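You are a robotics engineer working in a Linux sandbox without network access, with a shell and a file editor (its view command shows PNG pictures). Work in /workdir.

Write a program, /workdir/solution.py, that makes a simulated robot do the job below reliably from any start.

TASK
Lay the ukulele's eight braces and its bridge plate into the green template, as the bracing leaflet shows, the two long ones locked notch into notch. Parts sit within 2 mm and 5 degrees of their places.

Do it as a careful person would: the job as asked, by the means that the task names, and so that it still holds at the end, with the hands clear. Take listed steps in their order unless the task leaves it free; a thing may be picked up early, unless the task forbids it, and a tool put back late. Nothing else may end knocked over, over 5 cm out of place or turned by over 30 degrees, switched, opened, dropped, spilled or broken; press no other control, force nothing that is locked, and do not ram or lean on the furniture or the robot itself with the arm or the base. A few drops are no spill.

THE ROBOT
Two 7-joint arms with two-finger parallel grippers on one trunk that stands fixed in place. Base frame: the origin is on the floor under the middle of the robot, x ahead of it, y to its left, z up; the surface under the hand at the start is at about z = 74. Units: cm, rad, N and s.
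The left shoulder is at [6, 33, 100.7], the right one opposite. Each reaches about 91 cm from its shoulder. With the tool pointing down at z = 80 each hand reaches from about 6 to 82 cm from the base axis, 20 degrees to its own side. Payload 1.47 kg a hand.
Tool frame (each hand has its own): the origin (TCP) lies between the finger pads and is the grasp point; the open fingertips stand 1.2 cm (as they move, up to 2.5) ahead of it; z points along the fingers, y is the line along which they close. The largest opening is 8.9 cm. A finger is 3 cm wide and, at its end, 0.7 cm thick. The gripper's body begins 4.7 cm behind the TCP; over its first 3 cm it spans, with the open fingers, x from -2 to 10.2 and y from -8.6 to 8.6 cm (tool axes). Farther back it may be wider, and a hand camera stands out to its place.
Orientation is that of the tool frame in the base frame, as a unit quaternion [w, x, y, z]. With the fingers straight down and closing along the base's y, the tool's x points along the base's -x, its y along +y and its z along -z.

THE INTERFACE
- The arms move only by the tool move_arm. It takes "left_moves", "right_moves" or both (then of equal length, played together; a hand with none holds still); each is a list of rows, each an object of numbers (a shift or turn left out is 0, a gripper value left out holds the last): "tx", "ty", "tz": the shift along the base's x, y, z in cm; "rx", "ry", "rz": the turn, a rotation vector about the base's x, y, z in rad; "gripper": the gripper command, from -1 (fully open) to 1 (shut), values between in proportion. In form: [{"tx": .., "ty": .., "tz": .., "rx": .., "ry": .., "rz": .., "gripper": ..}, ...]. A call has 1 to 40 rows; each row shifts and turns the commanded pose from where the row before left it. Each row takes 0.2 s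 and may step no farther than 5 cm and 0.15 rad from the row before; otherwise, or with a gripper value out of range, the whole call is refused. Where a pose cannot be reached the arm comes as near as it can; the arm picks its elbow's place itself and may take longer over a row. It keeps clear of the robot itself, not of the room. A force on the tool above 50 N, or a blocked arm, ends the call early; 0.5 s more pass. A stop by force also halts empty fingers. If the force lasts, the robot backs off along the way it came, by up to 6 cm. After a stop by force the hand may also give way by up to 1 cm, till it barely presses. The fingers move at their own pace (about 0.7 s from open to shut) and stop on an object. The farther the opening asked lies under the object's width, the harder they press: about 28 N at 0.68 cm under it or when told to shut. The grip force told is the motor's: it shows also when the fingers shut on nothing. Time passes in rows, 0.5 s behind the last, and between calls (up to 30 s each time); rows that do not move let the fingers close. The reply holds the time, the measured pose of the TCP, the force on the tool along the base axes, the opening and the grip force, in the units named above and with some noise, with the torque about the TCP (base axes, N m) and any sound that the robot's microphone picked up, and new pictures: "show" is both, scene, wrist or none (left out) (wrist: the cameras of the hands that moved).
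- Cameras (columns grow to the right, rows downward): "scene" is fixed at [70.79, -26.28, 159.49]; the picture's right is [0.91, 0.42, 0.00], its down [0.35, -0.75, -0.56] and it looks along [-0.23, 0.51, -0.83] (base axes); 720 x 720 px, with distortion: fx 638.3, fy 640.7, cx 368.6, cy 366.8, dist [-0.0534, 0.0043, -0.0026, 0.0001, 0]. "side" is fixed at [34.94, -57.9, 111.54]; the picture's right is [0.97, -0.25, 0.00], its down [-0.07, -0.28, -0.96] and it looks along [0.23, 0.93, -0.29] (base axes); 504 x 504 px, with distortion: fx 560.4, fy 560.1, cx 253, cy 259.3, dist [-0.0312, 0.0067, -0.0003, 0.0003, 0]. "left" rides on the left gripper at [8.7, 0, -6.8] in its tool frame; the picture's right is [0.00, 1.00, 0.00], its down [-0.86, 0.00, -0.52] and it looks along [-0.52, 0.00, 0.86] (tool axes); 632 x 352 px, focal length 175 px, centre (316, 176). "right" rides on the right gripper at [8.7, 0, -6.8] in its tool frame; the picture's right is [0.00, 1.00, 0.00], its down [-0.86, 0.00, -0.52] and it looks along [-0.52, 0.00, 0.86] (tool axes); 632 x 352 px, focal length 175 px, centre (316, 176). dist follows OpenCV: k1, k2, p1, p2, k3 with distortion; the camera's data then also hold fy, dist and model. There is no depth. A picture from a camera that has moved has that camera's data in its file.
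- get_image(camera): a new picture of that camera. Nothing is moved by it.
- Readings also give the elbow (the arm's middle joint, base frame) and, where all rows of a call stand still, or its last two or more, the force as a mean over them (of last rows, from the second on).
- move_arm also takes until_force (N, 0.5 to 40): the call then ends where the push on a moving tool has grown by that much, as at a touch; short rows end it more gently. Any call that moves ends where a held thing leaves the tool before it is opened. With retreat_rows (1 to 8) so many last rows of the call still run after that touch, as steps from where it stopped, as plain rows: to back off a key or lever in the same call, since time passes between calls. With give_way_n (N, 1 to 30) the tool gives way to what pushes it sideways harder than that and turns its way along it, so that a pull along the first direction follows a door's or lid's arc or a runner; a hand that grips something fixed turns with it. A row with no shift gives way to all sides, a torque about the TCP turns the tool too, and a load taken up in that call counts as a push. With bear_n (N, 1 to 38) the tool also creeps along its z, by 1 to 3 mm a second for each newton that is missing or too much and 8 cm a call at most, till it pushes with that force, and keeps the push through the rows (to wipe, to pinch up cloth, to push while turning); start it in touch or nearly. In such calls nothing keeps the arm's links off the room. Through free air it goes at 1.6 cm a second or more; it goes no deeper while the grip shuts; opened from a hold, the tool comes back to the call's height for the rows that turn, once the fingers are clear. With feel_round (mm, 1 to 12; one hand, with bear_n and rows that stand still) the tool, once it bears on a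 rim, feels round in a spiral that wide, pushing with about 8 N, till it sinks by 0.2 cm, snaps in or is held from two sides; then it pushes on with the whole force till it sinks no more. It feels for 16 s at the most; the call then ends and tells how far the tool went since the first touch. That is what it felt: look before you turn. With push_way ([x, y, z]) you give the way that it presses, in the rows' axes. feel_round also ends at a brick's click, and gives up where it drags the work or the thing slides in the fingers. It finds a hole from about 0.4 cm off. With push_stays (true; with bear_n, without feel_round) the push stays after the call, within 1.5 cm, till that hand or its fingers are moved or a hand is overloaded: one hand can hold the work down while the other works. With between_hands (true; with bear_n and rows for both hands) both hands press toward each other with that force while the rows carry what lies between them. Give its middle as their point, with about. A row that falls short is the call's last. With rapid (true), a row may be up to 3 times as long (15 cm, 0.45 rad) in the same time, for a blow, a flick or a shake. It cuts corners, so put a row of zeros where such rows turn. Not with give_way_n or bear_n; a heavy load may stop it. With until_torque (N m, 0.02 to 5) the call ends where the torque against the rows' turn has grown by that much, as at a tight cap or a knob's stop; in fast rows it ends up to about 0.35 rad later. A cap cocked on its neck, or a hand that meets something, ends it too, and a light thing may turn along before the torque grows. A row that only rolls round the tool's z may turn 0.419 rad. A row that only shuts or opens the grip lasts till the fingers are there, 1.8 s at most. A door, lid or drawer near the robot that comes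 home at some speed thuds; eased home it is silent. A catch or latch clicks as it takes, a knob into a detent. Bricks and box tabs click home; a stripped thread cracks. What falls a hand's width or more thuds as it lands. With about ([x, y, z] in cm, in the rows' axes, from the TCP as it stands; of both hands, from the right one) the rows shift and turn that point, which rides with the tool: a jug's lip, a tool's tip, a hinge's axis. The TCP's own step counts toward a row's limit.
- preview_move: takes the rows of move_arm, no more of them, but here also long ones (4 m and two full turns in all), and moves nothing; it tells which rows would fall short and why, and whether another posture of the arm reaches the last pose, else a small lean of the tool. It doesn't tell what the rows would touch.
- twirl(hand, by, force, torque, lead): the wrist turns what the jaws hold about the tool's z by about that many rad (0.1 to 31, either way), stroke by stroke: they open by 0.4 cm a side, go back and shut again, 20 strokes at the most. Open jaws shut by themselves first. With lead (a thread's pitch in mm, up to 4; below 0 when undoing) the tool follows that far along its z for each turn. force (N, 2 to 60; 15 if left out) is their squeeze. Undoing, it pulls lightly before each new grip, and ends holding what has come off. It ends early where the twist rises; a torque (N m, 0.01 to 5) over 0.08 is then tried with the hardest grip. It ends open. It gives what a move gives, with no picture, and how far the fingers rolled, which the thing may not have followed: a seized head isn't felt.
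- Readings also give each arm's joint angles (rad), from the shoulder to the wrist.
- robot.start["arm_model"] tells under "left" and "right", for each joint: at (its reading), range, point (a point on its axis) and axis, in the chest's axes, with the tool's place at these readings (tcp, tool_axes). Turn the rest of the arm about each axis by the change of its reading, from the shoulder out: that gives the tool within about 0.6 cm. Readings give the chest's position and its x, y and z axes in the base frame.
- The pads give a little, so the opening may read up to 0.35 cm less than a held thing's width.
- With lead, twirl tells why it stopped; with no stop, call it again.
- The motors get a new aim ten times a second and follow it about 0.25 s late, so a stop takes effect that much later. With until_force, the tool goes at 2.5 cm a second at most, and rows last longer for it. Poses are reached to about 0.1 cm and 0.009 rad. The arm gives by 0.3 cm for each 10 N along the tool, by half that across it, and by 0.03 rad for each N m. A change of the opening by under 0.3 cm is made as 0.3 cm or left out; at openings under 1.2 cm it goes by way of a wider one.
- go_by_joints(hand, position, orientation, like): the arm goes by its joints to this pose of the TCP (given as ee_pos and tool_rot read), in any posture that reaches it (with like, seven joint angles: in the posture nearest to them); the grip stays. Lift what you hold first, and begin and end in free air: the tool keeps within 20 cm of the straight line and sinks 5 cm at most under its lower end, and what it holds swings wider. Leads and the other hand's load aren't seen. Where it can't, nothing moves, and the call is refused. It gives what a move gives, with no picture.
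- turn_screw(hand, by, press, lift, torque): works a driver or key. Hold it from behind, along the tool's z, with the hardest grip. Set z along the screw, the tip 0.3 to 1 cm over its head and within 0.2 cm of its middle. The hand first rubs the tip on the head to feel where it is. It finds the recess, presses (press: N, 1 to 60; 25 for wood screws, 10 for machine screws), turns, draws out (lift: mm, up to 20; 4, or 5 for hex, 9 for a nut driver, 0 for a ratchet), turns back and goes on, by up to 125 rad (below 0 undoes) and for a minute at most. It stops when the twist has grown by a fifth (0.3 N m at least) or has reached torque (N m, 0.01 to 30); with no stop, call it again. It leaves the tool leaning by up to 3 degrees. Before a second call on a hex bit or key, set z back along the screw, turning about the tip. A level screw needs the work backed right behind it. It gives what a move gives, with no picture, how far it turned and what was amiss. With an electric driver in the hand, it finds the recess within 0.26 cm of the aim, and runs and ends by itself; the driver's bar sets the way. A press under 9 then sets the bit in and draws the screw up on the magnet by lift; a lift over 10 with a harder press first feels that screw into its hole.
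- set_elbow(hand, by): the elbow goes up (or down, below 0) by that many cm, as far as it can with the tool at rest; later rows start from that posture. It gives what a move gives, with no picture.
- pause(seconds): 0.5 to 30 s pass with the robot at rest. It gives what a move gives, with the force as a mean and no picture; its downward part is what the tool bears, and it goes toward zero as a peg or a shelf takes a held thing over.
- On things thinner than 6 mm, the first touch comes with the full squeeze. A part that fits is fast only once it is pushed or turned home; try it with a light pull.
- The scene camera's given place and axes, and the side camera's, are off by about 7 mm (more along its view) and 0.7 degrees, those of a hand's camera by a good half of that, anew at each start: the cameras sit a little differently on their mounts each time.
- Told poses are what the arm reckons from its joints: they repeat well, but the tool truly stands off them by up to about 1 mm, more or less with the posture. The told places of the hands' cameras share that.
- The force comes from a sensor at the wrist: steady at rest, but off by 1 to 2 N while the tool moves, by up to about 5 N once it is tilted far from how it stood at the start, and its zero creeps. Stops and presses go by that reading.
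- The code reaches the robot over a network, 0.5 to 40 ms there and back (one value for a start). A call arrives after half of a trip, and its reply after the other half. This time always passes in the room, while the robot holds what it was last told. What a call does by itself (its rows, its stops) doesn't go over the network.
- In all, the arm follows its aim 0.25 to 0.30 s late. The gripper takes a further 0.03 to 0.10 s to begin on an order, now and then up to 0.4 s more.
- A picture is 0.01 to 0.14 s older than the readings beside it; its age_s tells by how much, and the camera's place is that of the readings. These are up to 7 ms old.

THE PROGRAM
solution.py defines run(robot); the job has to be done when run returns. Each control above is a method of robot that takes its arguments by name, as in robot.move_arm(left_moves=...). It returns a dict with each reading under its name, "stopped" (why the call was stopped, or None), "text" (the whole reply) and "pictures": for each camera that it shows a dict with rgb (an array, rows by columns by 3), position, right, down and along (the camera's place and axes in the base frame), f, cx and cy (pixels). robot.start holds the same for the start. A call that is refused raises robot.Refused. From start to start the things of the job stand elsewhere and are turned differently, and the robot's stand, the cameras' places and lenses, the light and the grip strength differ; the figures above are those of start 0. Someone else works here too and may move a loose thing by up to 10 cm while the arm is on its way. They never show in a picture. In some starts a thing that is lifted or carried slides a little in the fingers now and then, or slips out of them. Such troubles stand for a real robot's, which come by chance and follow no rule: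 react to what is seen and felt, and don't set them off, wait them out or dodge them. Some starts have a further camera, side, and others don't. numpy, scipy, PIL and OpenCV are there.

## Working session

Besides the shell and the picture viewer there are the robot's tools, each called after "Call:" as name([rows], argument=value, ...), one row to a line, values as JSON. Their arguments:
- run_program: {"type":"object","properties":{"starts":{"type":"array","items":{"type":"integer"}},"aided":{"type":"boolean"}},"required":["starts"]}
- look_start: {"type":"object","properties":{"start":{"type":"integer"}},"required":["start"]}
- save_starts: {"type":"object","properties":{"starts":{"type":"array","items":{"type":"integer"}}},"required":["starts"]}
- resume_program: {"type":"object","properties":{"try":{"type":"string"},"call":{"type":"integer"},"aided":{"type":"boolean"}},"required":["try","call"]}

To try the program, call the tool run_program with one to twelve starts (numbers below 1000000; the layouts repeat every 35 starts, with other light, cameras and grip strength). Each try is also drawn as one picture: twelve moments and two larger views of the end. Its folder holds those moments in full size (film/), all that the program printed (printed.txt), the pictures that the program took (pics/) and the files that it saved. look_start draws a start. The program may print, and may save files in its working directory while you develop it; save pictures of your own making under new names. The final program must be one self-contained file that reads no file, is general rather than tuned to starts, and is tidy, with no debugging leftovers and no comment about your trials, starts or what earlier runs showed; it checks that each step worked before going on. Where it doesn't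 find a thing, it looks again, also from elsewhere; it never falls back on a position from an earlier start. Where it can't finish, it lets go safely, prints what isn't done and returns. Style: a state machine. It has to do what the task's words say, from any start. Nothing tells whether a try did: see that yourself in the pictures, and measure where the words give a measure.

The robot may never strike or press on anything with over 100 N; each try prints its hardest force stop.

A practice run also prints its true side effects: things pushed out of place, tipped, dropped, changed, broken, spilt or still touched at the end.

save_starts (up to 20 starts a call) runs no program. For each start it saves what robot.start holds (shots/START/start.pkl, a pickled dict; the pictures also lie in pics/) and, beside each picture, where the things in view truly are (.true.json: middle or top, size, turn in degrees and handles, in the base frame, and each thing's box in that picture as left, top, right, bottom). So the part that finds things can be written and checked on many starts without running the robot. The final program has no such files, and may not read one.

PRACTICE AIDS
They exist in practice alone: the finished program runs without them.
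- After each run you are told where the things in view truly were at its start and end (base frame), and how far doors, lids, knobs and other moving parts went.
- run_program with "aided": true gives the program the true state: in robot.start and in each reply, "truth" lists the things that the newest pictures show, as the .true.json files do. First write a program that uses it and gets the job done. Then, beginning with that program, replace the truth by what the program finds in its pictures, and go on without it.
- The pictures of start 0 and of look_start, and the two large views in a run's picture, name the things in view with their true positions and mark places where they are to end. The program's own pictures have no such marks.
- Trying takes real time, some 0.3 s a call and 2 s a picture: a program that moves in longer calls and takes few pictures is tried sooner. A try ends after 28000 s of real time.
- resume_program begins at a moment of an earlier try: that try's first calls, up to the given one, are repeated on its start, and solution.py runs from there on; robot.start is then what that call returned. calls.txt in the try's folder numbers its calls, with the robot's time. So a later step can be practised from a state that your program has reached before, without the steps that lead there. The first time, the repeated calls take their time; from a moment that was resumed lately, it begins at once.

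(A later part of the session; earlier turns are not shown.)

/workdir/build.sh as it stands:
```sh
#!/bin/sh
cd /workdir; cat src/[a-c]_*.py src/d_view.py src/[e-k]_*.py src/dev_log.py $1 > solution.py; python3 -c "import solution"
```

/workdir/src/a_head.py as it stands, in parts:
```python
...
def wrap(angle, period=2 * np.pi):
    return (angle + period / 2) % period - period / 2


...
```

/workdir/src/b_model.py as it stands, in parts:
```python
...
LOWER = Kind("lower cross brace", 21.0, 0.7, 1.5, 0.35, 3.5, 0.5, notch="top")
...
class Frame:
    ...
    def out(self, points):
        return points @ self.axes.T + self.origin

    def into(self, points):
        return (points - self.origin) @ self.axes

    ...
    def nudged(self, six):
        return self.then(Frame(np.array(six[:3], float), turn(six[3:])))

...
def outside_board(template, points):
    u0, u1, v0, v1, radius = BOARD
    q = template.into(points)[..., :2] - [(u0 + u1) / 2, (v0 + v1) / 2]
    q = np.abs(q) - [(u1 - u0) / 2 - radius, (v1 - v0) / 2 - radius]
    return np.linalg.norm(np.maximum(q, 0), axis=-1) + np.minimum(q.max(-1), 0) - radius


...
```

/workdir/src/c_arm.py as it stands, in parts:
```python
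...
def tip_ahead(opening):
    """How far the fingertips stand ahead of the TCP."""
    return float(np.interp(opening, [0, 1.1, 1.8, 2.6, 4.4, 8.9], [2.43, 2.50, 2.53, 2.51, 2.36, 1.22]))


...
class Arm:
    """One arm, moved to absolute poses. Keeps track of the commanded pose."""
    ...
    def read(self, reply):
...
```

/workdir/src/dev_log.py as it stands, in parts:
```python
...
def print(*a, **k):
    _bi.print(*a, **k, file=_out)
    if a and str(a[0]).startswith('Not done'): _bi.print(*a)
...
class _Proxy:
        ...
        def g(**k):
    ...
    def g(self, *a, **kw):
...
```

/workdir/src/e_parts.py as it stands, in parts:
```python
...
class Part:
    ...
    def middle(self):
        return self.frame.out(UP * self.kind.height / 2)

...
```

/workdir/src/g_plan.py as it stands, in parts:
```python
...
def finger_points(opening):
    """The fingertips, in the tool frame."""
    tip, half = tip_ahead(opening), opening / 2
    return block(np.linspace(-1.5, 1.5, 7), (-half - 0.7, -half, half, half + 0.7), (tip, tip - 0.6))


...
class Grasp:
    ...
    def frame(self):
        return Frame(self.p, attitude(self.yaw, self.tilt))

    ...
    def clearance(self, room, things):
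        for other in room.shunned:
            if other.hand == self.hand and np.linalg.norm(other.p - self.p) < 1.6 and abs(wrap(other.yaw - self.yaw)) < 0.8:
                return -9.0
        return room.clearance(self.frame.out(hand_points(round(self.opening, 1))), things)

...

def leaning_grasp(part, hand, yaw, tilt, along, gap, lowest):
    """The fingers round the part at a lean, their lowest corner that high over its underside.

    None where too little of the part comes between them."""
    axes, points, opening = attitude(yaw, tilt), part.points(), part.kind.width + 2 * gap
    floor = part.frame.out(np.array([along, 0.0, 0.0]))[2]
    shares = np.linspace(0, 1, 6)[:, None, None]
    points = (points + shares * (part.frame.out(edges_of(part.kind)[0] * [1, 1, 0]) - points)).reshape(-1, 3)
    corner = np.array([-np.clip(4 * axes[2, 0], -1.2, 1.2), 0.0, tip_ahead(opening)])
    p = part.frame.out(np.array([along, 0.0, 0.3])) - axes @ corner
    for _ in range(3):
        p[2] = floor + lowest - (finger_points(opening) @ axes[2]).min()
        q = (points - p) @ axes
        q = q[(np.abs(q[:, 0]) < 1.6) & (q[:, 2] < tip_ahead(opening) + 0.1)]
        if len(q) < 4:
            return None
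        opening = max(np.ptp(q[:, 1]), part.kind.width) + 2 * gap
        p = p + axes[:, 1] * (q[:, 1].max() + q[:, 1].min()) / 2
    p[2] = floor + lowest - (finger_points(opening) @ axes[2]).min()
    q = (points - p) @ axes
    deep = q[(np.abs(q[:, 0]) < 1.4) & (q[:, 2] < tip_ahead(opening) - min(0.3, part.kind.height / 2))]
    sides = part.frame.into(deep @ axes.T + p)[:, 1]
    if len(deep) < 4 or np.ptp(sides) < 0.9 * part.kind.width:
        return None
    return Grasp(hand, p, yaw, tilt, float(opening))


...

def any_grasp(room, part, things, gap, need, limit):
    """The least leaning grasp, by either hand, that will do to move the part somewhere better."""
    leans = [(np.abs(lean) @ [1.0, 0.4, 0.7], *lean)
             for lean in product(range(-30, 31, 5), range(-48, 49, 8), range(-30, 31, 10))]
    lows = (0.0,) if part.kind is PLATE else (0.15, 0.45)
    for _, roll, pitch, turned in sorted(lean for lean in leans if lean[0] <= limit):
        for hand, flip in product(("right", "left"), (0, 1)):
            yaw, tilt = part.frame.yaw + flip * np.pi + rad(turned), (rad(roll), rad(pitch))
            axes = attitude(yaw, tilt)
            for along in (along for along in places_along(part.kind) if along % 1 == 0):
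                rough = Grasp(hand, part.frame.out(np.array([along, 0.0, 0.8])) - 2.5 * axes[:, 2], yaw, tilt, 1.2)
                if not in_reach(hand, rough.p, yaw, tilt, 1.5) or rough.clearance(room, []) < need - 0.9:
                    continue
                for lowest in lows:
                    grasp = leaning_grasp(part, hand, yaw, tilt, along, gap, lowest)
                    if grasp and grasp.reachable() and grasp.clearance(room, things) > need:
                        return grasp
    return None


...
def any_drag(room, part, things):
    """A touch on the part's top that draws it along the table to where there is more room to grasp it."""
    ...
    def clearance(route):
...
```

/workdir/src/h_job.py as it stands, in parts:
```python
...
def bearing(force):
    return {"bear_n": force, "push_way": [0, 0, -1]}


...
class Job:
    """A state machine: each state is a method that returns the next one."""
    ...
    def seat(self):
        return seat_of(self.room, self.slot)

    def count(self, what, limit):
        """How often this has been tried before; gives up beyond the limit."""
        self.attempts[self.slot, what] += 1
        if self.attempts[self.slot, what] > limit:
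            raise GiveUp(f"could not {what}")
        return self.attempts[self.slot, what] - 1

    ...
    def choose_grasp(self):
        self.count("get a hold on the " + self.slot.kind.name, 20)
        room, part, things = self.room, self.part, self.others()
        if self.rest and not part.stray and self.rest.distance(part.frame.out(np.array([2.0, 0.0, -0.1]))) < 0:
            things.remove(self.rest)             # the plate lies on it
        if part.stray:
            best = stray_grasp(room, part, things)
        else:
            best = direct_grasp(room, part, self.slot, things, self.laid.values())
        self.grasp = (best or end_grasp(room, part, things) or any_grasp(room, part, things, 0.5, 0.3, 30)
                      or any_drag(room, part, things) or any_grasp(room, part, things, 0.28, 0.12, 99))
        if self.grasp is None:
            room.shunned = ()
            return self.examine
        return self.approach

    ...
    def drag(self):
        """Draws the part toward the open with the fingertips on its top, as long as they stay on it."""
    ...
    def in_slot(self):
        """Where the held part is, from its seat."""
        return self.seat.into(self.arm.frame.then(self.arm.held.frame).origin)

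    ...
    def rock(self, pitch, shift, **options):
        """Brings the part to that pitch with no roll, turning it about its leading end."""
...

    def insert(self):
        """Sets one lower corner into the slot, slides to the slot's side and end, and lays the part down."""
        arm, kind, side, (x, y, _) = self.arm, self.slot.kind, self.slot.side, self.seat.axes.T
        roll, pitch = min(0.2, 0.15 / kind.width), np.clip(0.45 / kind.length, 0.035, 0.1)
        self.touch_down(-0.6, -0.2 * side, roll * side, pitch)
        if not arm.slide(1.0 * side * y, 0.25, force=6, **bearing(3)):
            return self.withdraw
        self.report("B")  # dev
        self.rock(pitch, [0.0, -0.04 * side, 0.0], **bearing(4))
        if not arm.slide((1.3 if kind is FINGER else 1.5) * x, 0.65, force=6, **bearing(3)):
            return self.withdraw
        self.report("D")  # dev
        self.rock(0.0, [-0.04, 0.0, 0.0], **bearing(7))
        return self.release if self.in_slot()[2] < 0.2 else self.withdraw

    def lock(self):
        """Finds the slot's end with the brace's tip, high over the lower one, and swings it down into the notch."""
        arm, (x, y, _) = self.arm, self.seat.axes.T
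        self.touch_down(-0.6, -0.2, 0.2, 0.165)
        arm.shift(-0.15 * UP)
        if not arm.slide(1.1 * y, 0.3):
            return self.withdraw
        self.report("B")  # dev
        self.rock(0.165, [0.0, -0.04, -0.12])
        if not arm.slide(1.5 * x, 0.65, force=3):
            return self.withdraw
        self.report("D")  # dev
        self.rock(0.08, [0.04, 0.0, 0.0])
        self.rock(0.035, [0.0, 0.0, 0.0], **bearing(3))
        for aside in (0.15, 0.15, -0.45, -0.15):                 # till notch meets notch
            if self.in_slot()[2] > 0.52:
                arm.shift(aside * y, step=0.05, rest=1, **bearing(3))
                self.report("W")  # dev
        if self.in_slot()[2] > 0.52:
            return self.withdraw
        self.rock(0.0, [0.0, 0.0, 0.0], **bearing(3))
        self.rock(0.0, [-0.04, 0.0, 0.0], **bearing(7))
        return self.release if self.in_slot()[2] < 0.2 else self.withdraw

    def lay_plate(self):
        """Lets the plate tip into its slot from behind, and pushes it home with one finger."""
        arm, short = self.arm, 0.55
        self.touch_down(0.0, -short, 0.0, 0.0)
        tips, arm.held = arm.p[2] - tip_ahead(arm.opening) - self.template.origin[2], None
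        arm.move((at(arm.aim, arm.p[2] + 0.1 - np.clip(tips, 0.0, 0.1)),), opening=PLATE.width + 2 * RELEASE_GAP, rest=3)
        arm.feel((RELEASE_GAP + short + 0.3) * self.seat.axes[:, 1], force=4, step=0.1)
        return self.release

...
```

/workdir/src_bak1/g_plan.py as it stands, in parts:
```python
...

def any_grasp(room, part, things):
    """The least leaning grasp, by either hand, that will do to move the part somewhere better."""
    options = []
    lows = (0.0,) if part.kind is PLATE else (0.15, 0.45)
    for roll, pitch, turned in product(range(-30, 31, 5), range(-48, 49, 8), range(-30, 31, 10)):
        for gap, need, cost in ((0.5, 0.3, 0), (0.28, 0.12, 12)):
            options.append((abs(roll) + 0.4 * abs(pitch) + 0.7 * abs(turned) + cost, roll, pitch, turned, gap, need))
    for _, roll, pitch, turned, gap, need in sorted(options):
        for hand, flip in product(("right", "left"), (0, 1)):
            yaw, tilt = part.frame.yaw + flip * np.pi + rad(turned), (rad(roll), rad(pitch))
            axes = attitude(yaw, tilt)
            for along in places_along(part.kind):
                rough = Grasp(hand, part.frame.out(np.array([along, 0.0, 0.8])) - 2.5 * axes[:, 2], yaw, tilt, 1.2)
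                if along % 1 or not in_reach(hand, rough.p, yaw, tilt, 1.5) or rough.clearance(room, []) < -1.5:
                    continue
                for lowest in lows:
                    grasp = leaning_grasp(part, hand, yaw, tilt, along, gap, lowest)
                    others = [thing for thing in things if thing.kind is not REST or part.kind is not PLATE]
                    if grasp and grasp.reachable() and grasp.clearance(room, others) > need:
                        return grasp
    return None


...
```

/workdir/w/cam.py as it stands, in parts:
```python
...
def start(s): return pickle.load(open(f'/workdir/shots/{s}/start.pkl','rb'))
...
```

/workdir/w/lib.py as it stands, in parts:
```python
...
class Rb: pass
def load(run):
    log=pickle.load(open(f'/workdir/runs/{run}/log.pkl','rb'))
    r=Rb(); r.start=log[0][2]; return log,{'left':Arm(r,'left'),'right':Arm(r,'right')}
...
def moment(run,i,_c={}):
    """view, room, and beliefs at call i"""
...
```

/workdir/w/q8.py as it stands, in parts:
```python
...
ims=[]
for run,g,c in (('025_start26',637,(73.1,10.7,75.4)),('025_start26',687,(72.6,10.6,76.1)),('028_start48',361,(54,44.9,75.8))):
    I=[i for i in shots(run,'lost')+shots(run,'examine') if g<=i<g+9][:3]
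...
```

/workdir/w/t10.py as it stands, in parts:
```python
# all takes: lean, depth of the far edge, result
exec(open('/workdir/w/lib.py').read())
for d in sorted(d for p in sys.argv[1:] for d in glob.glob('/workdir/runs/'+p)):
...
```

```bash
cd /workdir && cat > w/t11.py <<'E'
exec(open('/workdir/w/lib.py').read())
src=open('/workdir/src/g_plan.py').read()
cases=[('025_start23',33),('029_start58',42),('026_start28',59),('027_start44',40),('028_start48',32),('029_start63',59),('026_start19',114),('025_start26',39),('029_start51',42),('028_start52',41),('027_start45',250),('026_start31',39)]
for run,i in cases:
    m=moment(run,i); part=m.part; things=[p for p in m.loose if np.linalg.norm(p.middle-part.middle)>0.5]+list(m.laid.values())
    print(run,part.kind.name,part.middle.round(1),'wall',round(m.room.wall,1))
    for D in sys.argv[1:]:
        exec(src.replace('min(0.3, part.kind.height / 2)',f'min({D}, part.kind.height / 2)').replace('(0.15, 0.45)','(0.15, 0.3, 0.45)'))
        t0=time.time(); g=any_grasp(m.room,part,things,0.5,0.3,30); how='a'
        if not g: g=any_drag(m.room,part,things); how='drag'
        if not g: g=any_grasp(m.room,part,things,0.28,0.12,99); how='tight'
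        print('   ',D,how,g and (g.hand,part.frame.into(g.p).round(2),round(np.degrees(wrap(g.yaw-part.frame.yaw,np.pi))),np.degrees(g.tilt).round(),round(g.opening,2),round(g.clearance(m.room,things),2),None if g.drag is None else g.drag.round(1)),'%.0fs'%(time.time()-t0))
E
python3 w/t11.py 0.3 0.45
```

```text
025_start23 lower cross brace [60.5 60.8 74.8] wall 64.2
    0.3 a ('left', array([ 4.  , -0.79,  3.38]), 0, array([-20.,   0.]), 1.86, 0.31, None) 1s
    0.45 a ('left', array([ 6.  , -0.77,  3.1 ]), 0, array([20.,  0.]), 2.0, 0.3, None) 1s
029_start58 lower cross brace [60.2 60.9 74.8] wall 64.2
    0.3 a ('left', array([ 6.  , -0.81,  3.39]), 0, array([20.,  0.]), 1.9, 0.32, None) 1s
    0.45 a ('left', array([ 7.  , -0.79,  3.25]), 0, array([20.,  0.]), 1.94, 0.31, None) 1s
026_start28 upper cross brace [68.  61.  74.8] wall 64.3
    0.3 a ('left', array([-5.  , -0.79,  3.38]), 0, array([20.,  0.]), 1.86, 0.3, None) 0s
    0.45 a ('left', array([-6.  , -0.77,  3.24]), 0, array([20.,  0.]), 1.92, 0.3, None) 0s
027_start44 lower cross brace [70.7 61.2 74.8] wall 64.3
    0.3 a ('left', array([7.  , 0.81, 3.39]), 0, array([20.,  0.]), 1.9, 0.31, None) 0s
    0.45 a ('left', array([6.81, 0.8 , 3.28]), 0, array([20.,  8.]), 1.97, 0.33, None) 1s
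028_start48 lower cross brace [59.5 66.3 74.7] wall 69.2
    0.3 a ('left', array([-0.  ,  0.98,  3.16]), 0, array([-25.,   0.]), 2.01, 0.42, None) 1s
    0.45 a ('left', array([-0.  ,  0.98,  3.16]), 0, array([-25.,   0.]), 2.01, 0.42, None) 1s
029_start63 upper cross brace [68.2 60.8 74.7] wall 64.2
    0.3 a ('left', array([-4.  , -0.79,  3.38]), 0, array([20.,  0.]), 1.86, 0.33, None) 0s
    0.45 a ('left', array([-5.  , -0.79,  3.25]), 0, array([20.,  0.]), 1.97, 0.31, None) 0s
026_start19 neck brace [76.1 60.4 74.7] wall 64.2
    0.3 a ('left', array([0.  , 0.78, 3.11]), 0, array([-20.,   0.]), 2.04, 0.34, None) 0s
    0.45 a ('left', array([0.  , 0.78, 3.11]), 0, array([-20.,   0.]), 2.04, 0.34, None) 0s
025_start26 lower cross brace [59.4 60.2 74.7] wall 64.1
    0.3 a ('left', array([-4.  , -0.57,  3.31]), 0, array([15.,  0.]), 1.83, 0.33, None) 0s
    0.45 a ('left', array([-4.  , -0.57,  3.31]), 0, array([15.,  0.]), 1.83, 0.33, None) 0s
029_start51 lower cross brace [54.7 60.5 74.6] wall 64.2
    0.3 a ('left', array([ 6.8 , -0.63,  3.5 ]), 0, array([-15.,   8.]), 1.86, 0.32, None) 1s
    0.45 a ('left', array([-0.  , -0.75,  3.1 ]), 0, array([-20.,   0.]), 1.97, 0.47, None) 1s
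028_start52 lower cross brace [58.9 61.3 74.8] wall 64.2
    0.3 a ('left', array([-3.  , -0.98,  3.16]), 0, array([-25.,   0.]), 2.01, 0.54, None) 1s
    0.45 a ('left', array([-3.  , -0.98,  3.16]), 0, array([-25.,   0.]), 2.01, 0.54, None) 1s
027_start45 finger brace [75.5  4.3 74.5] wall 64.3
    0.3 a ('left', array([ 0.36, -0.22,  3.41]), 0, array([ -5., -16.]), 1.64, 0.31, None) 0s
    0.45 a ('right', array([ 0.36, -0.43,  3.22]), 0, array([10., 16.]), 1.71, 0.32, None) 0s
026_start31 lower cross brace [64.5 60.7 74.8] wall 64.6
    0.3 a ('left', array([-4.  , -0.75,  3.1 ]), 0, array([-20.,   0.]), 1.97, 0.71, None) 1s
    0.45 a ('left', array([-4.  , -0.75,  3.1 ]), 0, array([-20.,   0.]), 1.97, 0.71, None) 1s
```

```bash
cd /workdir && cat > w/q9.py <<'E'
exec(open('/workdir/w/lib.py').read())
run='029_start51'
for i in (174,175,176,177,183,184,185,186,187):
    m=moment(run,i); r=Rb(); r.start=m.reply; a=Arm(r,'left')
    tips=a.frame.out(finger_points(a.opening))
    T=[(t['centre'],t['yaw']) for t in m.reply.get('truth',[]) if t['name']=='long tone bar']
    print(i,m.log[i][3],m.part and (m.part.middle,np.degrees(m.part.frame.yaw).round(1)),a.p,np.degrees(a.yaw).round(1),a.opening,'board gap',outside_board(m.room.template,tips).min().round(2),'tipz',tips[:,2].min().round(2),T,a.force,m.reply['left_ft_torque'])
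print(m.room.template.origin,np.degrees(m.room.template.yaw))
E
python3 w/q9.py; python3 - <<'E'
import pickle
log=pickle.load(open('/workdir/runs/029_start51/log.pkl','rb'))
print(log[177][2]['text'][:400]); print(log[177][1])
E
```

```text
174 press (array([50.651, -9.003, 74.05 ]), np.float64(100.1)) [61.78 19.63 83.13] -179.8 0.0 board gap -13.85 tipz 80.7 [([66.5, 4.2, 74.6], 174.0)] [0.1 0.  0.4] [0.01, 0.02, -0.02]
175 approach (array([66.547,  4.089, 74.5  ]), np.float64(174.0)) [64.32  4.28 81.65] -186.0 1.4 board gap -0.16 tipz 79.13 [([66.5, 4.2, 74.6], 174.0)] [-0.1 -0.1 -0.1] [0.02, -0.02, -0.01]
176 take (array([66.336,  4.184, 74.5  ]), np.float64(173.8)) [68.33  4.03 79.48] -186.1 1.4 board gap 0.1 tipz 76.96 [([66.5, 4.2, 74.6], 174.0)] [-0.3 -0.4 -0.3] [0.07, -0.06, 0.0]
177 take (array([66.336,  4.184, 74.5  ]), np.float64(173.8)) [68.35  3.97 77.69] -186.1 1.4 board gap 0.16 tipz 75.17 [([66.5, 4.2, 74.6], 174.0)] [-0.4 -0.3  0.7] [0.05, -0.05, 0.0]
183 examine None [59.3   1.43 82.7 ] -224.9 0.0 board gap 2.68 tipz 80.27 [([66.5, 4.2, 74.6], 174.0)] [-0.27 -0.28 -0.14] [0.07, -0.04, -0.02]
184 examine None [61.2   7.02 82.67] -134.8 0.0 board gap -2.9 tipz 80.23 [([66.5, 4.2, 74.6], 174.0)] [-0.19 -0.18  0.12] [0.05, -0.06, 0.0]
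185 approach (array([66.349,  4.174, 74.5  ]), np.float64(173.9)) [61.2   7.01 82.68] -134.8 0.0 board gap -2.89 tipz 80.24 [([66.5, 4.2, 74.6], 174.0)] [-0.22 -0.34  0.07] [0.05, -0.05, -0.01]
186 approach (array([66.349,  4.174, 74.5  ]), np.float64(173.9)) [61.14  6.94 82.75] -134.9 0.0 board gap -2.83 tipz 80.32 [([66.5, 4.2, 74.6], 174.0)] [-0.4 -0.3  0. ] [0.05, -0.07, -0.01]
187 approach (array([66.349,  4.174, 74.5  ]), np.float64(173.9)) [64.14  4.32 81.58] -186.0 1.08 board gap -0.04 tipz 79.08 [([66.5, 4.2, 74.6], 174.0)] [-0.3 -0.1 -0.1] [0.03, -0.05, -0.02]
[61.82 25.72 76.11] 0.10278099225584002
time: 344.1
left_ee_pos: [68.35, 3.97, 77.69]
left_tool_rot: [0.0, 0.999, -0.053, -0.001]
left_ft_force: [-0.4, -0.3, 0.7]
left_ft_torque: [0.05, -0.05, 0.0]
left_opening: 1.4
left_grasp_force: 0.0
left_joint angles: [0.403, 1.002, 0.058, 1.072, -0.054, 1.072, 0.354]
left_elbow: [31.2, 21.9, 112.08]
right_ee_pos: [41.76, -42.06, 95.02]
right_tool_rot: [-0.001, 0.709, 0.705, 0.002]
right_ft_force: 
{'left_moves': [{'tx': 0.0, 'ty': 0.0, 'tz': -0.48000000000000115, 'rx': 0.0, 'ry': 0.0, 'rz': 0.0}, {'tx': 0.0, 'ty': 0.0, 'tz': -0.48000000000000115, 'rx': 0.0, 'ry': 0.0, 'rz': 0.0}, {'tx': 0.0, 'ty': 0.0, 'tz': -0.48000000000000115, 'rx': 0.0, 'ry': 0.0, 'rz': 0.0}, {'tx': 0.0, 'ty': 0.0, 'tz': -0.48000000000000115, 'rx': 0.0, 'ry': 0.0, 'rz': 0.0}, {'tx': 0.0, 'ty': 0.0, 'tz': -0.48000000000000115, 'rx': 0.0, 'ry': 0.0, 'rz': 0.0}], 'until_force': 6}
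```

```bash
cd /workdir && grep -n "^A \| A [-0-9]" runs/028_start52/dev.txt | head -8 | cut -c1-420; cat > w/t12.py <<'E'
import re,glob,sys,numpy as np
for d in sorted(d for p in sys.argv[1:] for d in glob.glob('/workdir/runs/'+p)):
    t=open(d+'/dev.txt').read()
    for m in re.finditer(r'A [-\d. ]+F[-\d,]+ \| (?:[BRDW] [-\d. ]+F[-\d,]+ \| )+',t):
        s=m[0]
        if s.count('R ')>=4: print(d[-11:],' | '.join(x.strip() for x in s.split('|')[1:] if x.strip())[:230])
E
python3 w/t12.py '029_*' '027_*'
```

```text
23:off [ 0.  -0.1] 1.0 SEEN lower cr -0.0 -0.0 -0.1 yaw1 tilt 0; down [ 0.15  0.04 -0.06] A -0.54 0.06 0.41 F0,-0,0 | B -0.53 -0.06 0.26 F1,2,1 | R -0.49 -0.07 0.18 F-1,0,4 | D 0.04 -0.04 -0.01 F0,1,0 | R 0.06 0.03 -0.06 F-1,-1,7 | PRESS -0.00
43:off [-0. -0.] 0.98 SEEN upper cr 0.1 -0.0 -0.1 yaw1 tilt 0; down [-0.02 -0.02  0.02] A -0.54 -0.14 2.01 F-0,-0,1 | B -0.54 0.29 1.81 F-0,-2,0 | R -0.52 0.14 1.76 F-1,-1,-0 | D 0.15 0.12 1.75 F-2,-0,-0 | R 0.09 0.10 0.92 F-1,-2,4 | R 0.05 0.12 0.53 F-1,-3,3 | W 0.05 0.12 0.52 F-1,-5,3 | R 0.03 0.14 0.40 F-1,-4,2 | R 0.02 0.16 0.36 F1,-7,8 | 
64:off [-0.1  0. ] 1.0 SEEN lower cr -0.0 -0.0 -0.1 yaw1 tilt 0; down [ 0.05 -0.21  0.03] A -0.57 0.18 0.63 F0,0,1 | B -0.65 -0.13 0.42 F1,1,1 | R -0.57 -0.08 0.16 F-1,2,4 | D 0.08 -0.08 0.22 F-1,2,2 | R 0.07 -0.04 -0.04 F-2,0,8 | PRESS -0.02
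65:off [0.  0.1] 0.98 SEEN upper cr 0.0 -0.1 -0.1 yaw0 tilt 0; down [-0.04  0.05 -0.04] A -0.52 -0.24 1.98 F-0,-0,2 | B -0.54 0.32 1.76 F-0,-1,1 | R -0.55 0.17 1.74 F-1,-1,1 | D 0.14 0.13 1.70 F-1,-1,1 | R 0.09 0.14 0.83 F-2,-2,2 | R 0.05 0.13 0.55 F-1,-3,4 | W 0.07 0.14 0.55 F-1,-4,3 | W 0.05 0.15 0.51 F-0,-7,4 | R 0.04 0.16 0.40 F0,-6,3 | R 0.01 0.17 0.35 F1,-8,7 | 
85:off [ 0.1 -0. ] 0.99 SEEN lower cr -0.0 -0.0 -0.1 yaw0 tilt 0; down [0.07 0.01 0.  ] A -0.56 0.24 0.65 F0,0,2 | B -0.66 -0.11 0.43 F1,3,1 | R -0.59 -0.08 0.18 F-0,2,4 | D 0.06 -0.07 0.19 F0,2,1 | R 0.07 -0.05 -0.04 F-0,1,7 | PRESS -0.01
90:off [ 0.1 -0. ] 1.0 SEEN upper cr -0.0 -0.0 -0.1 yaw1 tilt 0; down [ 0.08 -0.03 -0.02] A -0.48 -0.22 2.01 F-1,-0,3 | B -0.50 0.36 1.78 F-0,-2,2 | R -0.54 0.15 1.77 F-1,-1,1 | D 0.22 0.17 1.74 F-2,-1,1 | R 0.12 0.18 0.88 F-2,-3,3 | R 0.11 0.12 0.49 F-2,-3,2 | R 0.14 0.14 0.34 F-1,-4,4 | R 0.12 0.15 0.34 F0,-6,8 | 
93:off [-0.1  0.1] 0.98 SEEN upper cr 0.1 -0.0 -0.1 yaw1 tilt 0; down [ 0.07  0.12 -0.03] A -0.64 -0.17 1.97 F-0,-0,2 | B -0.67 0.30 1.82 F-1,-0,1 | R -0.66 0.12 1.75 F-1,-0,1 | D 0.20 0.12 1.78 F-2,0,1 | R 0.16 0.13 0.97 F-2,-1,4 | R 0.14 0.14 0.62 F-1,-0,3 | W 0.11 0.15 0.60 F-1,-3,3 | W 0.11 0.16 0.60 F-1,-5,3 | W 0.11 0.04 0.51 F-1,1,2 | R 0.08 0.05 0.01 F-1,0,2 | R 0.08 0.06 -0.04 F1,-2,7 | PRESS -0.02
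112:off [-0.   0.1] 1.0 SEEN neck bra -0.0 -0.0 -0.0 yaw0 tilt 0; down [0.03 0.05 0.01] A -0.57 -0.17 0.51 F1,0,2 | B -0.61 0.13 0.48 F1,-1,2 | R -0.57 0.03 0.18 F1,-2,3 | D -0.08 0.03 0.17 F-0,-1,2 | R -0.06 0.03 0.07 F-3,-2,7 | PRESS -0.01
027_start36 B -0.53 0.18 1.80 F-0,-0,0 | R -0.53 0.02 1.76 F-0,-1,-0 | D -0.04 -0.02 1.75 F-1,0,0 | R -0.10 -0.01 0.82 F-1,0,0 | R -0.12 0.02 0.15 F-1,-1,2 | R -0.12 0.03 -0.10 F1,-1,3 | R -0.13 0.04 -0.10 F2,-3,7
027_start37 B -0.55 0.13 1.78 F-0,-1,0 | R -0.59 -0.10 1.76 F-0,-0,-0 | D 0.20 -0.09 1.76 F-2,-0,-0 | R 0.12 -0.05 0.83 F-1,-0,1 | R 0.13 -0.08 0.28 F-2,-0,2 | R 0.11 -0.03 0.11 F-1,-1,3 | R 0.11 -0.03 0.10 F1,-3,8
027_start38 B -0.56 0.42 1.94 F-0,-1,-0 | R -0.55 0.18 1.84 F0,-1,-0 | D 0.21 0.16 1.80 F-2,-1,-0 | R 0.12 0.20 0.95 F-2,-1,1 | R 0.07 0.10 0.29 F-1,-3,1 | R 0.11 0.11 -0.03 F-1,-4,3 | R 0.10 0.11 -0.03 F1,-6,7
027_start39 B -0.51 0.27 1.92 F-0,-1,1 | R -0.50 0.05 1.83 F0,-1,0 | D 0.21 0.07 1.86 F-1,-0,-0 | R 0.10 0.06 0.95 F-2,-0,0 | R 0.08 0.05 0.34 F-1,-1,2 | R 0.09 0.05 -0.02 F-1,-0,2 | R 0.08 0.07 -0.03 F1,-3,7
027_start40 B -0.58 0.13 1.79 F-1,-1,-0 | R -0.57 -0.05 1.66 F-0,-0,-0 | D 0.27 -0.06 1.76 F-1,0,-0 | R 0.19 -0.03 0.85 F-1,-0,0 | R 0.17 -0.04 0.25 F-2,-1,1 | R 0.15 -0.03 -0.02 F-0,-1,3 | R 0.14 -0.03 -0.02 F1,-3,7
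027_start41 B -0.61 0.29 1.88 F0,-1,0 | R -0.57 0.11 1.83 F0,-1,-0 | D 0.02 0.14 1.83 F-1,-0,-1 | R -0.08 0.15 0.91 F-2,-1,1 | R -0.09 0.11 0.31 F-2,-1,2 | R -0.04 0.09 -0.04 F-2,-2,2 | R -0.04 0.09 -0.04 F0,-4,7
027_start42 B -0.49 0.15 1.86 F-0,-1,0 | R -0.56 -0.04 1.77 F-1,-1,-1 | D 0.17 -0.05 1.87 F-1,0,-0 | R 0.09 -0.01 0.85 F-2,-0,0 | R 0.06 -0.04 0.26 F-2,0,2 | R 0.07 0.01 -0.03 F-2,-0,2 | R 0.07 0.02 -0.03 F0,-2,7
027_start43 B -0.55 0.26 1.91 F1,-1,1 | R -0.64 0.01 1.81 F1,-1,-0 | D 0.16 -0.02 1.75 F0,-1,0 | R -0.02 0.00 0.89 F0,-2,1 | R -0.00 -0.02 0.27 F1,-2,2 | R -0.02 -0.01 -0.02 F0,-2,3 | R -0.03 -0.01 -0.02 F2,-5,8
027_start44 B -0.60 0.28 1.90 F1,-2,1 | R -0.55 0.08 1.83 F0,-0,0 | D 0.12 0.07 1.85 F-1,-0,0 | R 0.02 0.09 0.98 F-2,0,1 | R -0.01 0.09 0.38 F-1,-0,2 | R 0.01 0.09 -0.04 F-1,0,2 | R -0.00 0.11 -0.07 F1,-2,7
027_start45 B -0.58 0.28 1.84 F-0,-1,-0 | R -0.53 0.10 1.78 F-0,-1,-1 | D 0.23 0.08 1.80 F-2,-1,-1 | R 0.14 0.08 0.89 F-1,-1,0 | R 0.09 0.09 0.34 F-1,-1,2 | R 0.14 0.06 0.01 F-1,-2,3 | R 0.14 0.06 0.01 F0,-3,7
027_start46 B -0.56 0.28 1.82 F0,0,0 | R -0.58 0.10 1.76 F0,-0,0 | D 0.16 0.07 1.72 F-1,0,-0 | R 0.05 0.10 0.82 F-1,0,0 | R 0.05 0.12 0.28 F-1,-0,2 | R 0.06 0.11 -0.04 F-0,-0,3 | R 0.06 0.12 -0.04 F1,-2,7
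027_start47 B -0.52 0.37 1.88 F1,1,0 | R -0.49 0.16 1.79 F0,-1,-0 | D 0.07 0.14 1.83 F-1,0,0 | R -0.03 0.12 0.98 F-1,-1,-0 | R -0.06 0.08 0.26 F-0,-3,3 | R -0.05 0.09 -0.03 F-0,-4,3 | R -0.05 0.09 -0.03 F1,-5,7
029_start51 B -0.64 0.30 1.91 F0,-1,0 | R -0.62 0.11 1.83 F-0,-2,0 | D 0.07 0.09 1.79 F-1,-1,-0 | R -0.02 0.14 0.92 F-1,-1,0 | R -0.05 0.11 0.35 F-1,-1,1 | R -0.06 0.10 0.00 F-1,-2,2 | R -0.06 0.10 -0.01 F0,-4,7
029_start55 B -0.64 0.31 1.94 F-1,-2,0 | R -0.56 0.12 1.85 F-1,-1,0 | D 0.14 0.12 1.85 F-2,-1,-0 | R 0.01 0.13 0.92 F-2,-1,1 | R 0.01 0.10 0.29 F-1,-1,2 | R 0.03 0.13 -0.05 F-1,-1,3 | R 0.03 0.13 -0.05 F0,-3,7
029_start56 B -0.64 0.22 1.88 F0,-2,-0 | R -0.59 0.00 1.86 F-0,-1,0 | D 0.19 0.00 1.87 F-1,-0,-0 | R 0.08 -0.01 0.93 F-1,-0,-0 | R 0.05 -0.00 0.48 F-1,-2,3 | R 0.08 -0.01 -0.01 F-1,-2,3 | R 0.08 0.00 -0.01 F1,-3,7
029_start57 B -0.57 0.22 1.78 F0,-2,0 | R -0.58 0.05 1.72 F-0,-1,0 | D 0.04 0.04 1.71 F-1,-0,-0 | R -0.05 0.08 0.84 F-1,-0,1 | R -0.05 0.04 0.26 F-1,-0,1 | R -0.06 0.05 -0.07 F-1,-1,3 | R -0.05 0.06 -0.07 F1,-2,7
029_start58 B -0.54 0.17 1.83 F-0,-1,-0 | R -0.58 -0.00 1.78 F-0,-2,0 | D 0.16 -0.02 1.78 F-1,-1,-0 | R 0.06 -0.01 0.88 F-2,-1,-0 | R 0.04 -0.01 0.28 F-2,-2,2 | R 0.05 -0.01 -0.01 F-1,-2,3 | R 0.05 -0.01 -0.01 F0,-4,7
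029_start59 B -0.55 0.27 1.81 F-1,-1,0 | R -0.57 0.06 1.79 F-0,-0,-0 | D 0.17 0.09 1.80 F-1,-1,-0 | R 0.05 0.10 0.92 F-2,-3,1 | R 0.02 0.08 0.53 F-1,-3,3 | W 0.07 0.10 0.43 F-0,-4,2 | R 0.05 0.05 -0.04 F-0,-8,3 | R 0.05 0.05 -0.04 F1,-8,7
029_start60 B -0.53 0.10 1.77 F0,0,0 | R -0.58 -0.01 1.60 F-0,1,-0 | D 0.14 -0.00 1.64 F-1,1,-1 | R 0.07 -0.03 0.70 F-1,0,0 | R 0.08 -0.01 0.10 F-1,0,2 | R 0.05 0.01 -0.04 F1,-1,4 | R 0.04 0.01 -0.04 F1,-0,7
029_start61 B -0.53 0.22 1.76 F0,-1,0 | R -0.55 0.04 1.71 F0,-0,-0 | D 0.29 0.03 1.75 F-1,0,-0 | R 0.21 0.06 0.81 F-1,-0,1 | R 0.18 0.04 0.31 F-1,-1,2 | R 0.19 0.04 -0.04 F-0,-1,3 | R 0.19 0.04 -0.04 F1,-2,7
029_start62 B -0.58 0.15 1.70 F-0,-0,-0 | R -0.52 -0.05 1.69 F-0,0,-0 | D 0.13 -0.13 1.72 F-1,0,-1 | R 0.07 -0.12 0.82 F-1,0,0 | R 0.04 -0.04 0.27 F-2,-0,2 | R 0.04 -0.02 -0.04 F-1,-0,3 | R 0.04 -0.01 -0.04 F1,-2,7
029_start63 B -0.56 0.20 1.75 F1,-0,-0 | R -0.59 0.04 1.69 F-0,-1,-0 | D 0.20 0.03 1.67 F-1,-0,-0 | R 0.09 0.02 0.73 F-1,0,0 | R 0.11 0.01 0.25 F-1,-1,2 | R 0.10 -0.00 -0.05 F1,-1,3 | R 0.10 -0.00 -0.06 F2,-3,7
```

```bash
cd /workdir && cat src/x_drop2.py && python3 - <<'E'
p='src/g_plan.py'; s=open(p).read()
s=s.replace('''def leaning_grasp(part, hand, yaw, tilt, along, gap, lowest):
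    """The fingers round the part at a lean, their lowest corner that high over its underside.

    None where too little of the part comes between them."""''','''def leaning_grasp(part, hand, yaw, tilt, along, gap, lowest, bite):
    """The fingers round the part at a lean, their lowest corner that high over its underside.

    None where either side of the part comes less than the bite between them."""''')
s=s.replace("tip_ahead(opening) - min(0.3, part.kind.height / 2))]","tip_ahead(opening) - min(bite, part.kind.height / 2))]")
s=s.replace("def any_grasp(room, part, things, gap, need, limit):","def any_grasp(room, part, things, tight=False):")
s=s.replace('''    leans = [(np.abs(lean) @ [1.0, 0.4, 0.7], *lean)''','''    gap, need, bite, limit = (0.28, 0.12, 0.3, 99) if tight else (0.5, 0.3, 0.45, 30)
    leans = [(np.abs(lean) @ [1.0, 0.4, 0.7], *lean)''')
s=s.replace("else (0.15, 0.45)\n","else (0.15, 0.3, 0.45)\n")
s=s.replace("leaning_grasp(part, hand, yaw, tilt, along, gap, lowest)\n","leaning_grasp(part, hand, yaw, tilt, along, gap, lowest, bite)\n")
open(p,'w').write(s)
p='src/h_job.py'; s=open(p).read()
s=s.replace("any_grasp(room, part, things, 0.5, 0.3, 30)","any_grasp(room, part, things)").replace("any_grasp(room, part, things, 0.28, 0.12, 99)","any_grasp(room, part, things, tight=True)")
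s=s.replace('''    def insert(self):''','''    def settle(self, pitch, height, force):
        """Swings the part's tail from side to side, first the way it is pushed, till it lies no higher than that."""
        arm, half = self.arm, self.slot.kind.length / 2
        way = np.copysign(0.13, arm.force @ self.seat.axes[:, 1])
        for aside in (way, way, -3 * way, -way):
            if self.in_slot()[2] > height:
                arm.held.frame = arm.held.frame.nudged([0, -aside, 0, 0, 0, aside / half])
                print("W%+.2f" % aside, end=" ")  # dev
                self.rock(pitch, [0.0, 0.0, 0.0], **bearing(force))
        return self.in_slot()[2] <= height

    def insert(self):''')
s=s.replace('''        self.rock(0.0, [-0.04, 0.0, 0.0], **bearing(7))
        return self.release if self.in_slot()[2] < 0.2 else self.withdraw

    def lock''','''        self.rock(0.0, [-0.04, 0.0, 0.0], **bearing(7))
        return self.release if self.settle(0.0, 0.2, 5) else self.withdraw

    def lock''')
old=s[s.index("        for aside in (0.15, 0.15, -0.45, -0.15):"):s.index("    def lay_plate")]
s=s.replace(old,'''        if not self.settle(0.035, 0.48, 3):      # notch into notch
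            return self.withdraw
        self.rock(0.0, [0.0, 0.0, 0.0], **bearing(3))
        self.rock(0.0, [-0.04, 0.0, 0.0], **bearing(7))
        return self.release if self.settle(0.0, 0.2, 5) else self.withdraw

''')
open(p,'w').write(s)
E
cat > src/x_lock.py <<'E'


# experiment: a yaw error of the held part
_align = Job.align
def _align2(self):
    n = int(abs(self.robot.start['left_ee_pos'][0] * 100)) % 4
    e = [0.012, -0.012, 0.022, -0.022][n]
    if self.slot.kind is LOWER: e = 0.0
    if not self.attempts[self.slot, "lay the " + self.slot.kind.name]:
        self.arm.held.frame = self.arm.held.frame.nudged([0, 0, 0, 0, 0, e]); print('\nERR', self.slot.kind.name, e)
    return _align(self)
Job.align = _align2
_next = Job.next_slot
def _next2(self):
    if len(self.laid) >= 4 and not self.doubtful: return None
    return _next(self)
Job.next_slot = _next2
E
./build.sh src/x_lock.py
```

```text
# experiment: let parts go somewhere on their way
import random as _rnd
_done = set()
_send = Arm.send
def _send2(self, rows, **options):
    job = self.robot.job
    if self.held and self.robot.tag in ('align', 'set_aside') and job.slot not in _done and len(rows) > 4:
        if not _done: _rnd.seed(int(job.template.origin[0] * 1e4))
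        _done.add(job.slot)
        if _rnd.random() < 0.55:
            k = int(len(rows) * _rnd.uniform(0.05, 0.8)); held, self.held = self.held, None
            rows = [dict(r) for r in rows[:k + 2]]; rows[k]['gripper'] = grip_for(self.opening + 1.0)
            _send(self, rows); self.held = held; self.resync()
            print('\nINJECT', [(t['centre'], t['yaw'], t['tilt']) for t in self.reply.get('truth', []) if t['name'] == held.kind.name])
            raise Slipped
    return _send(self, rows, **options)
Arm.send = _send2
```

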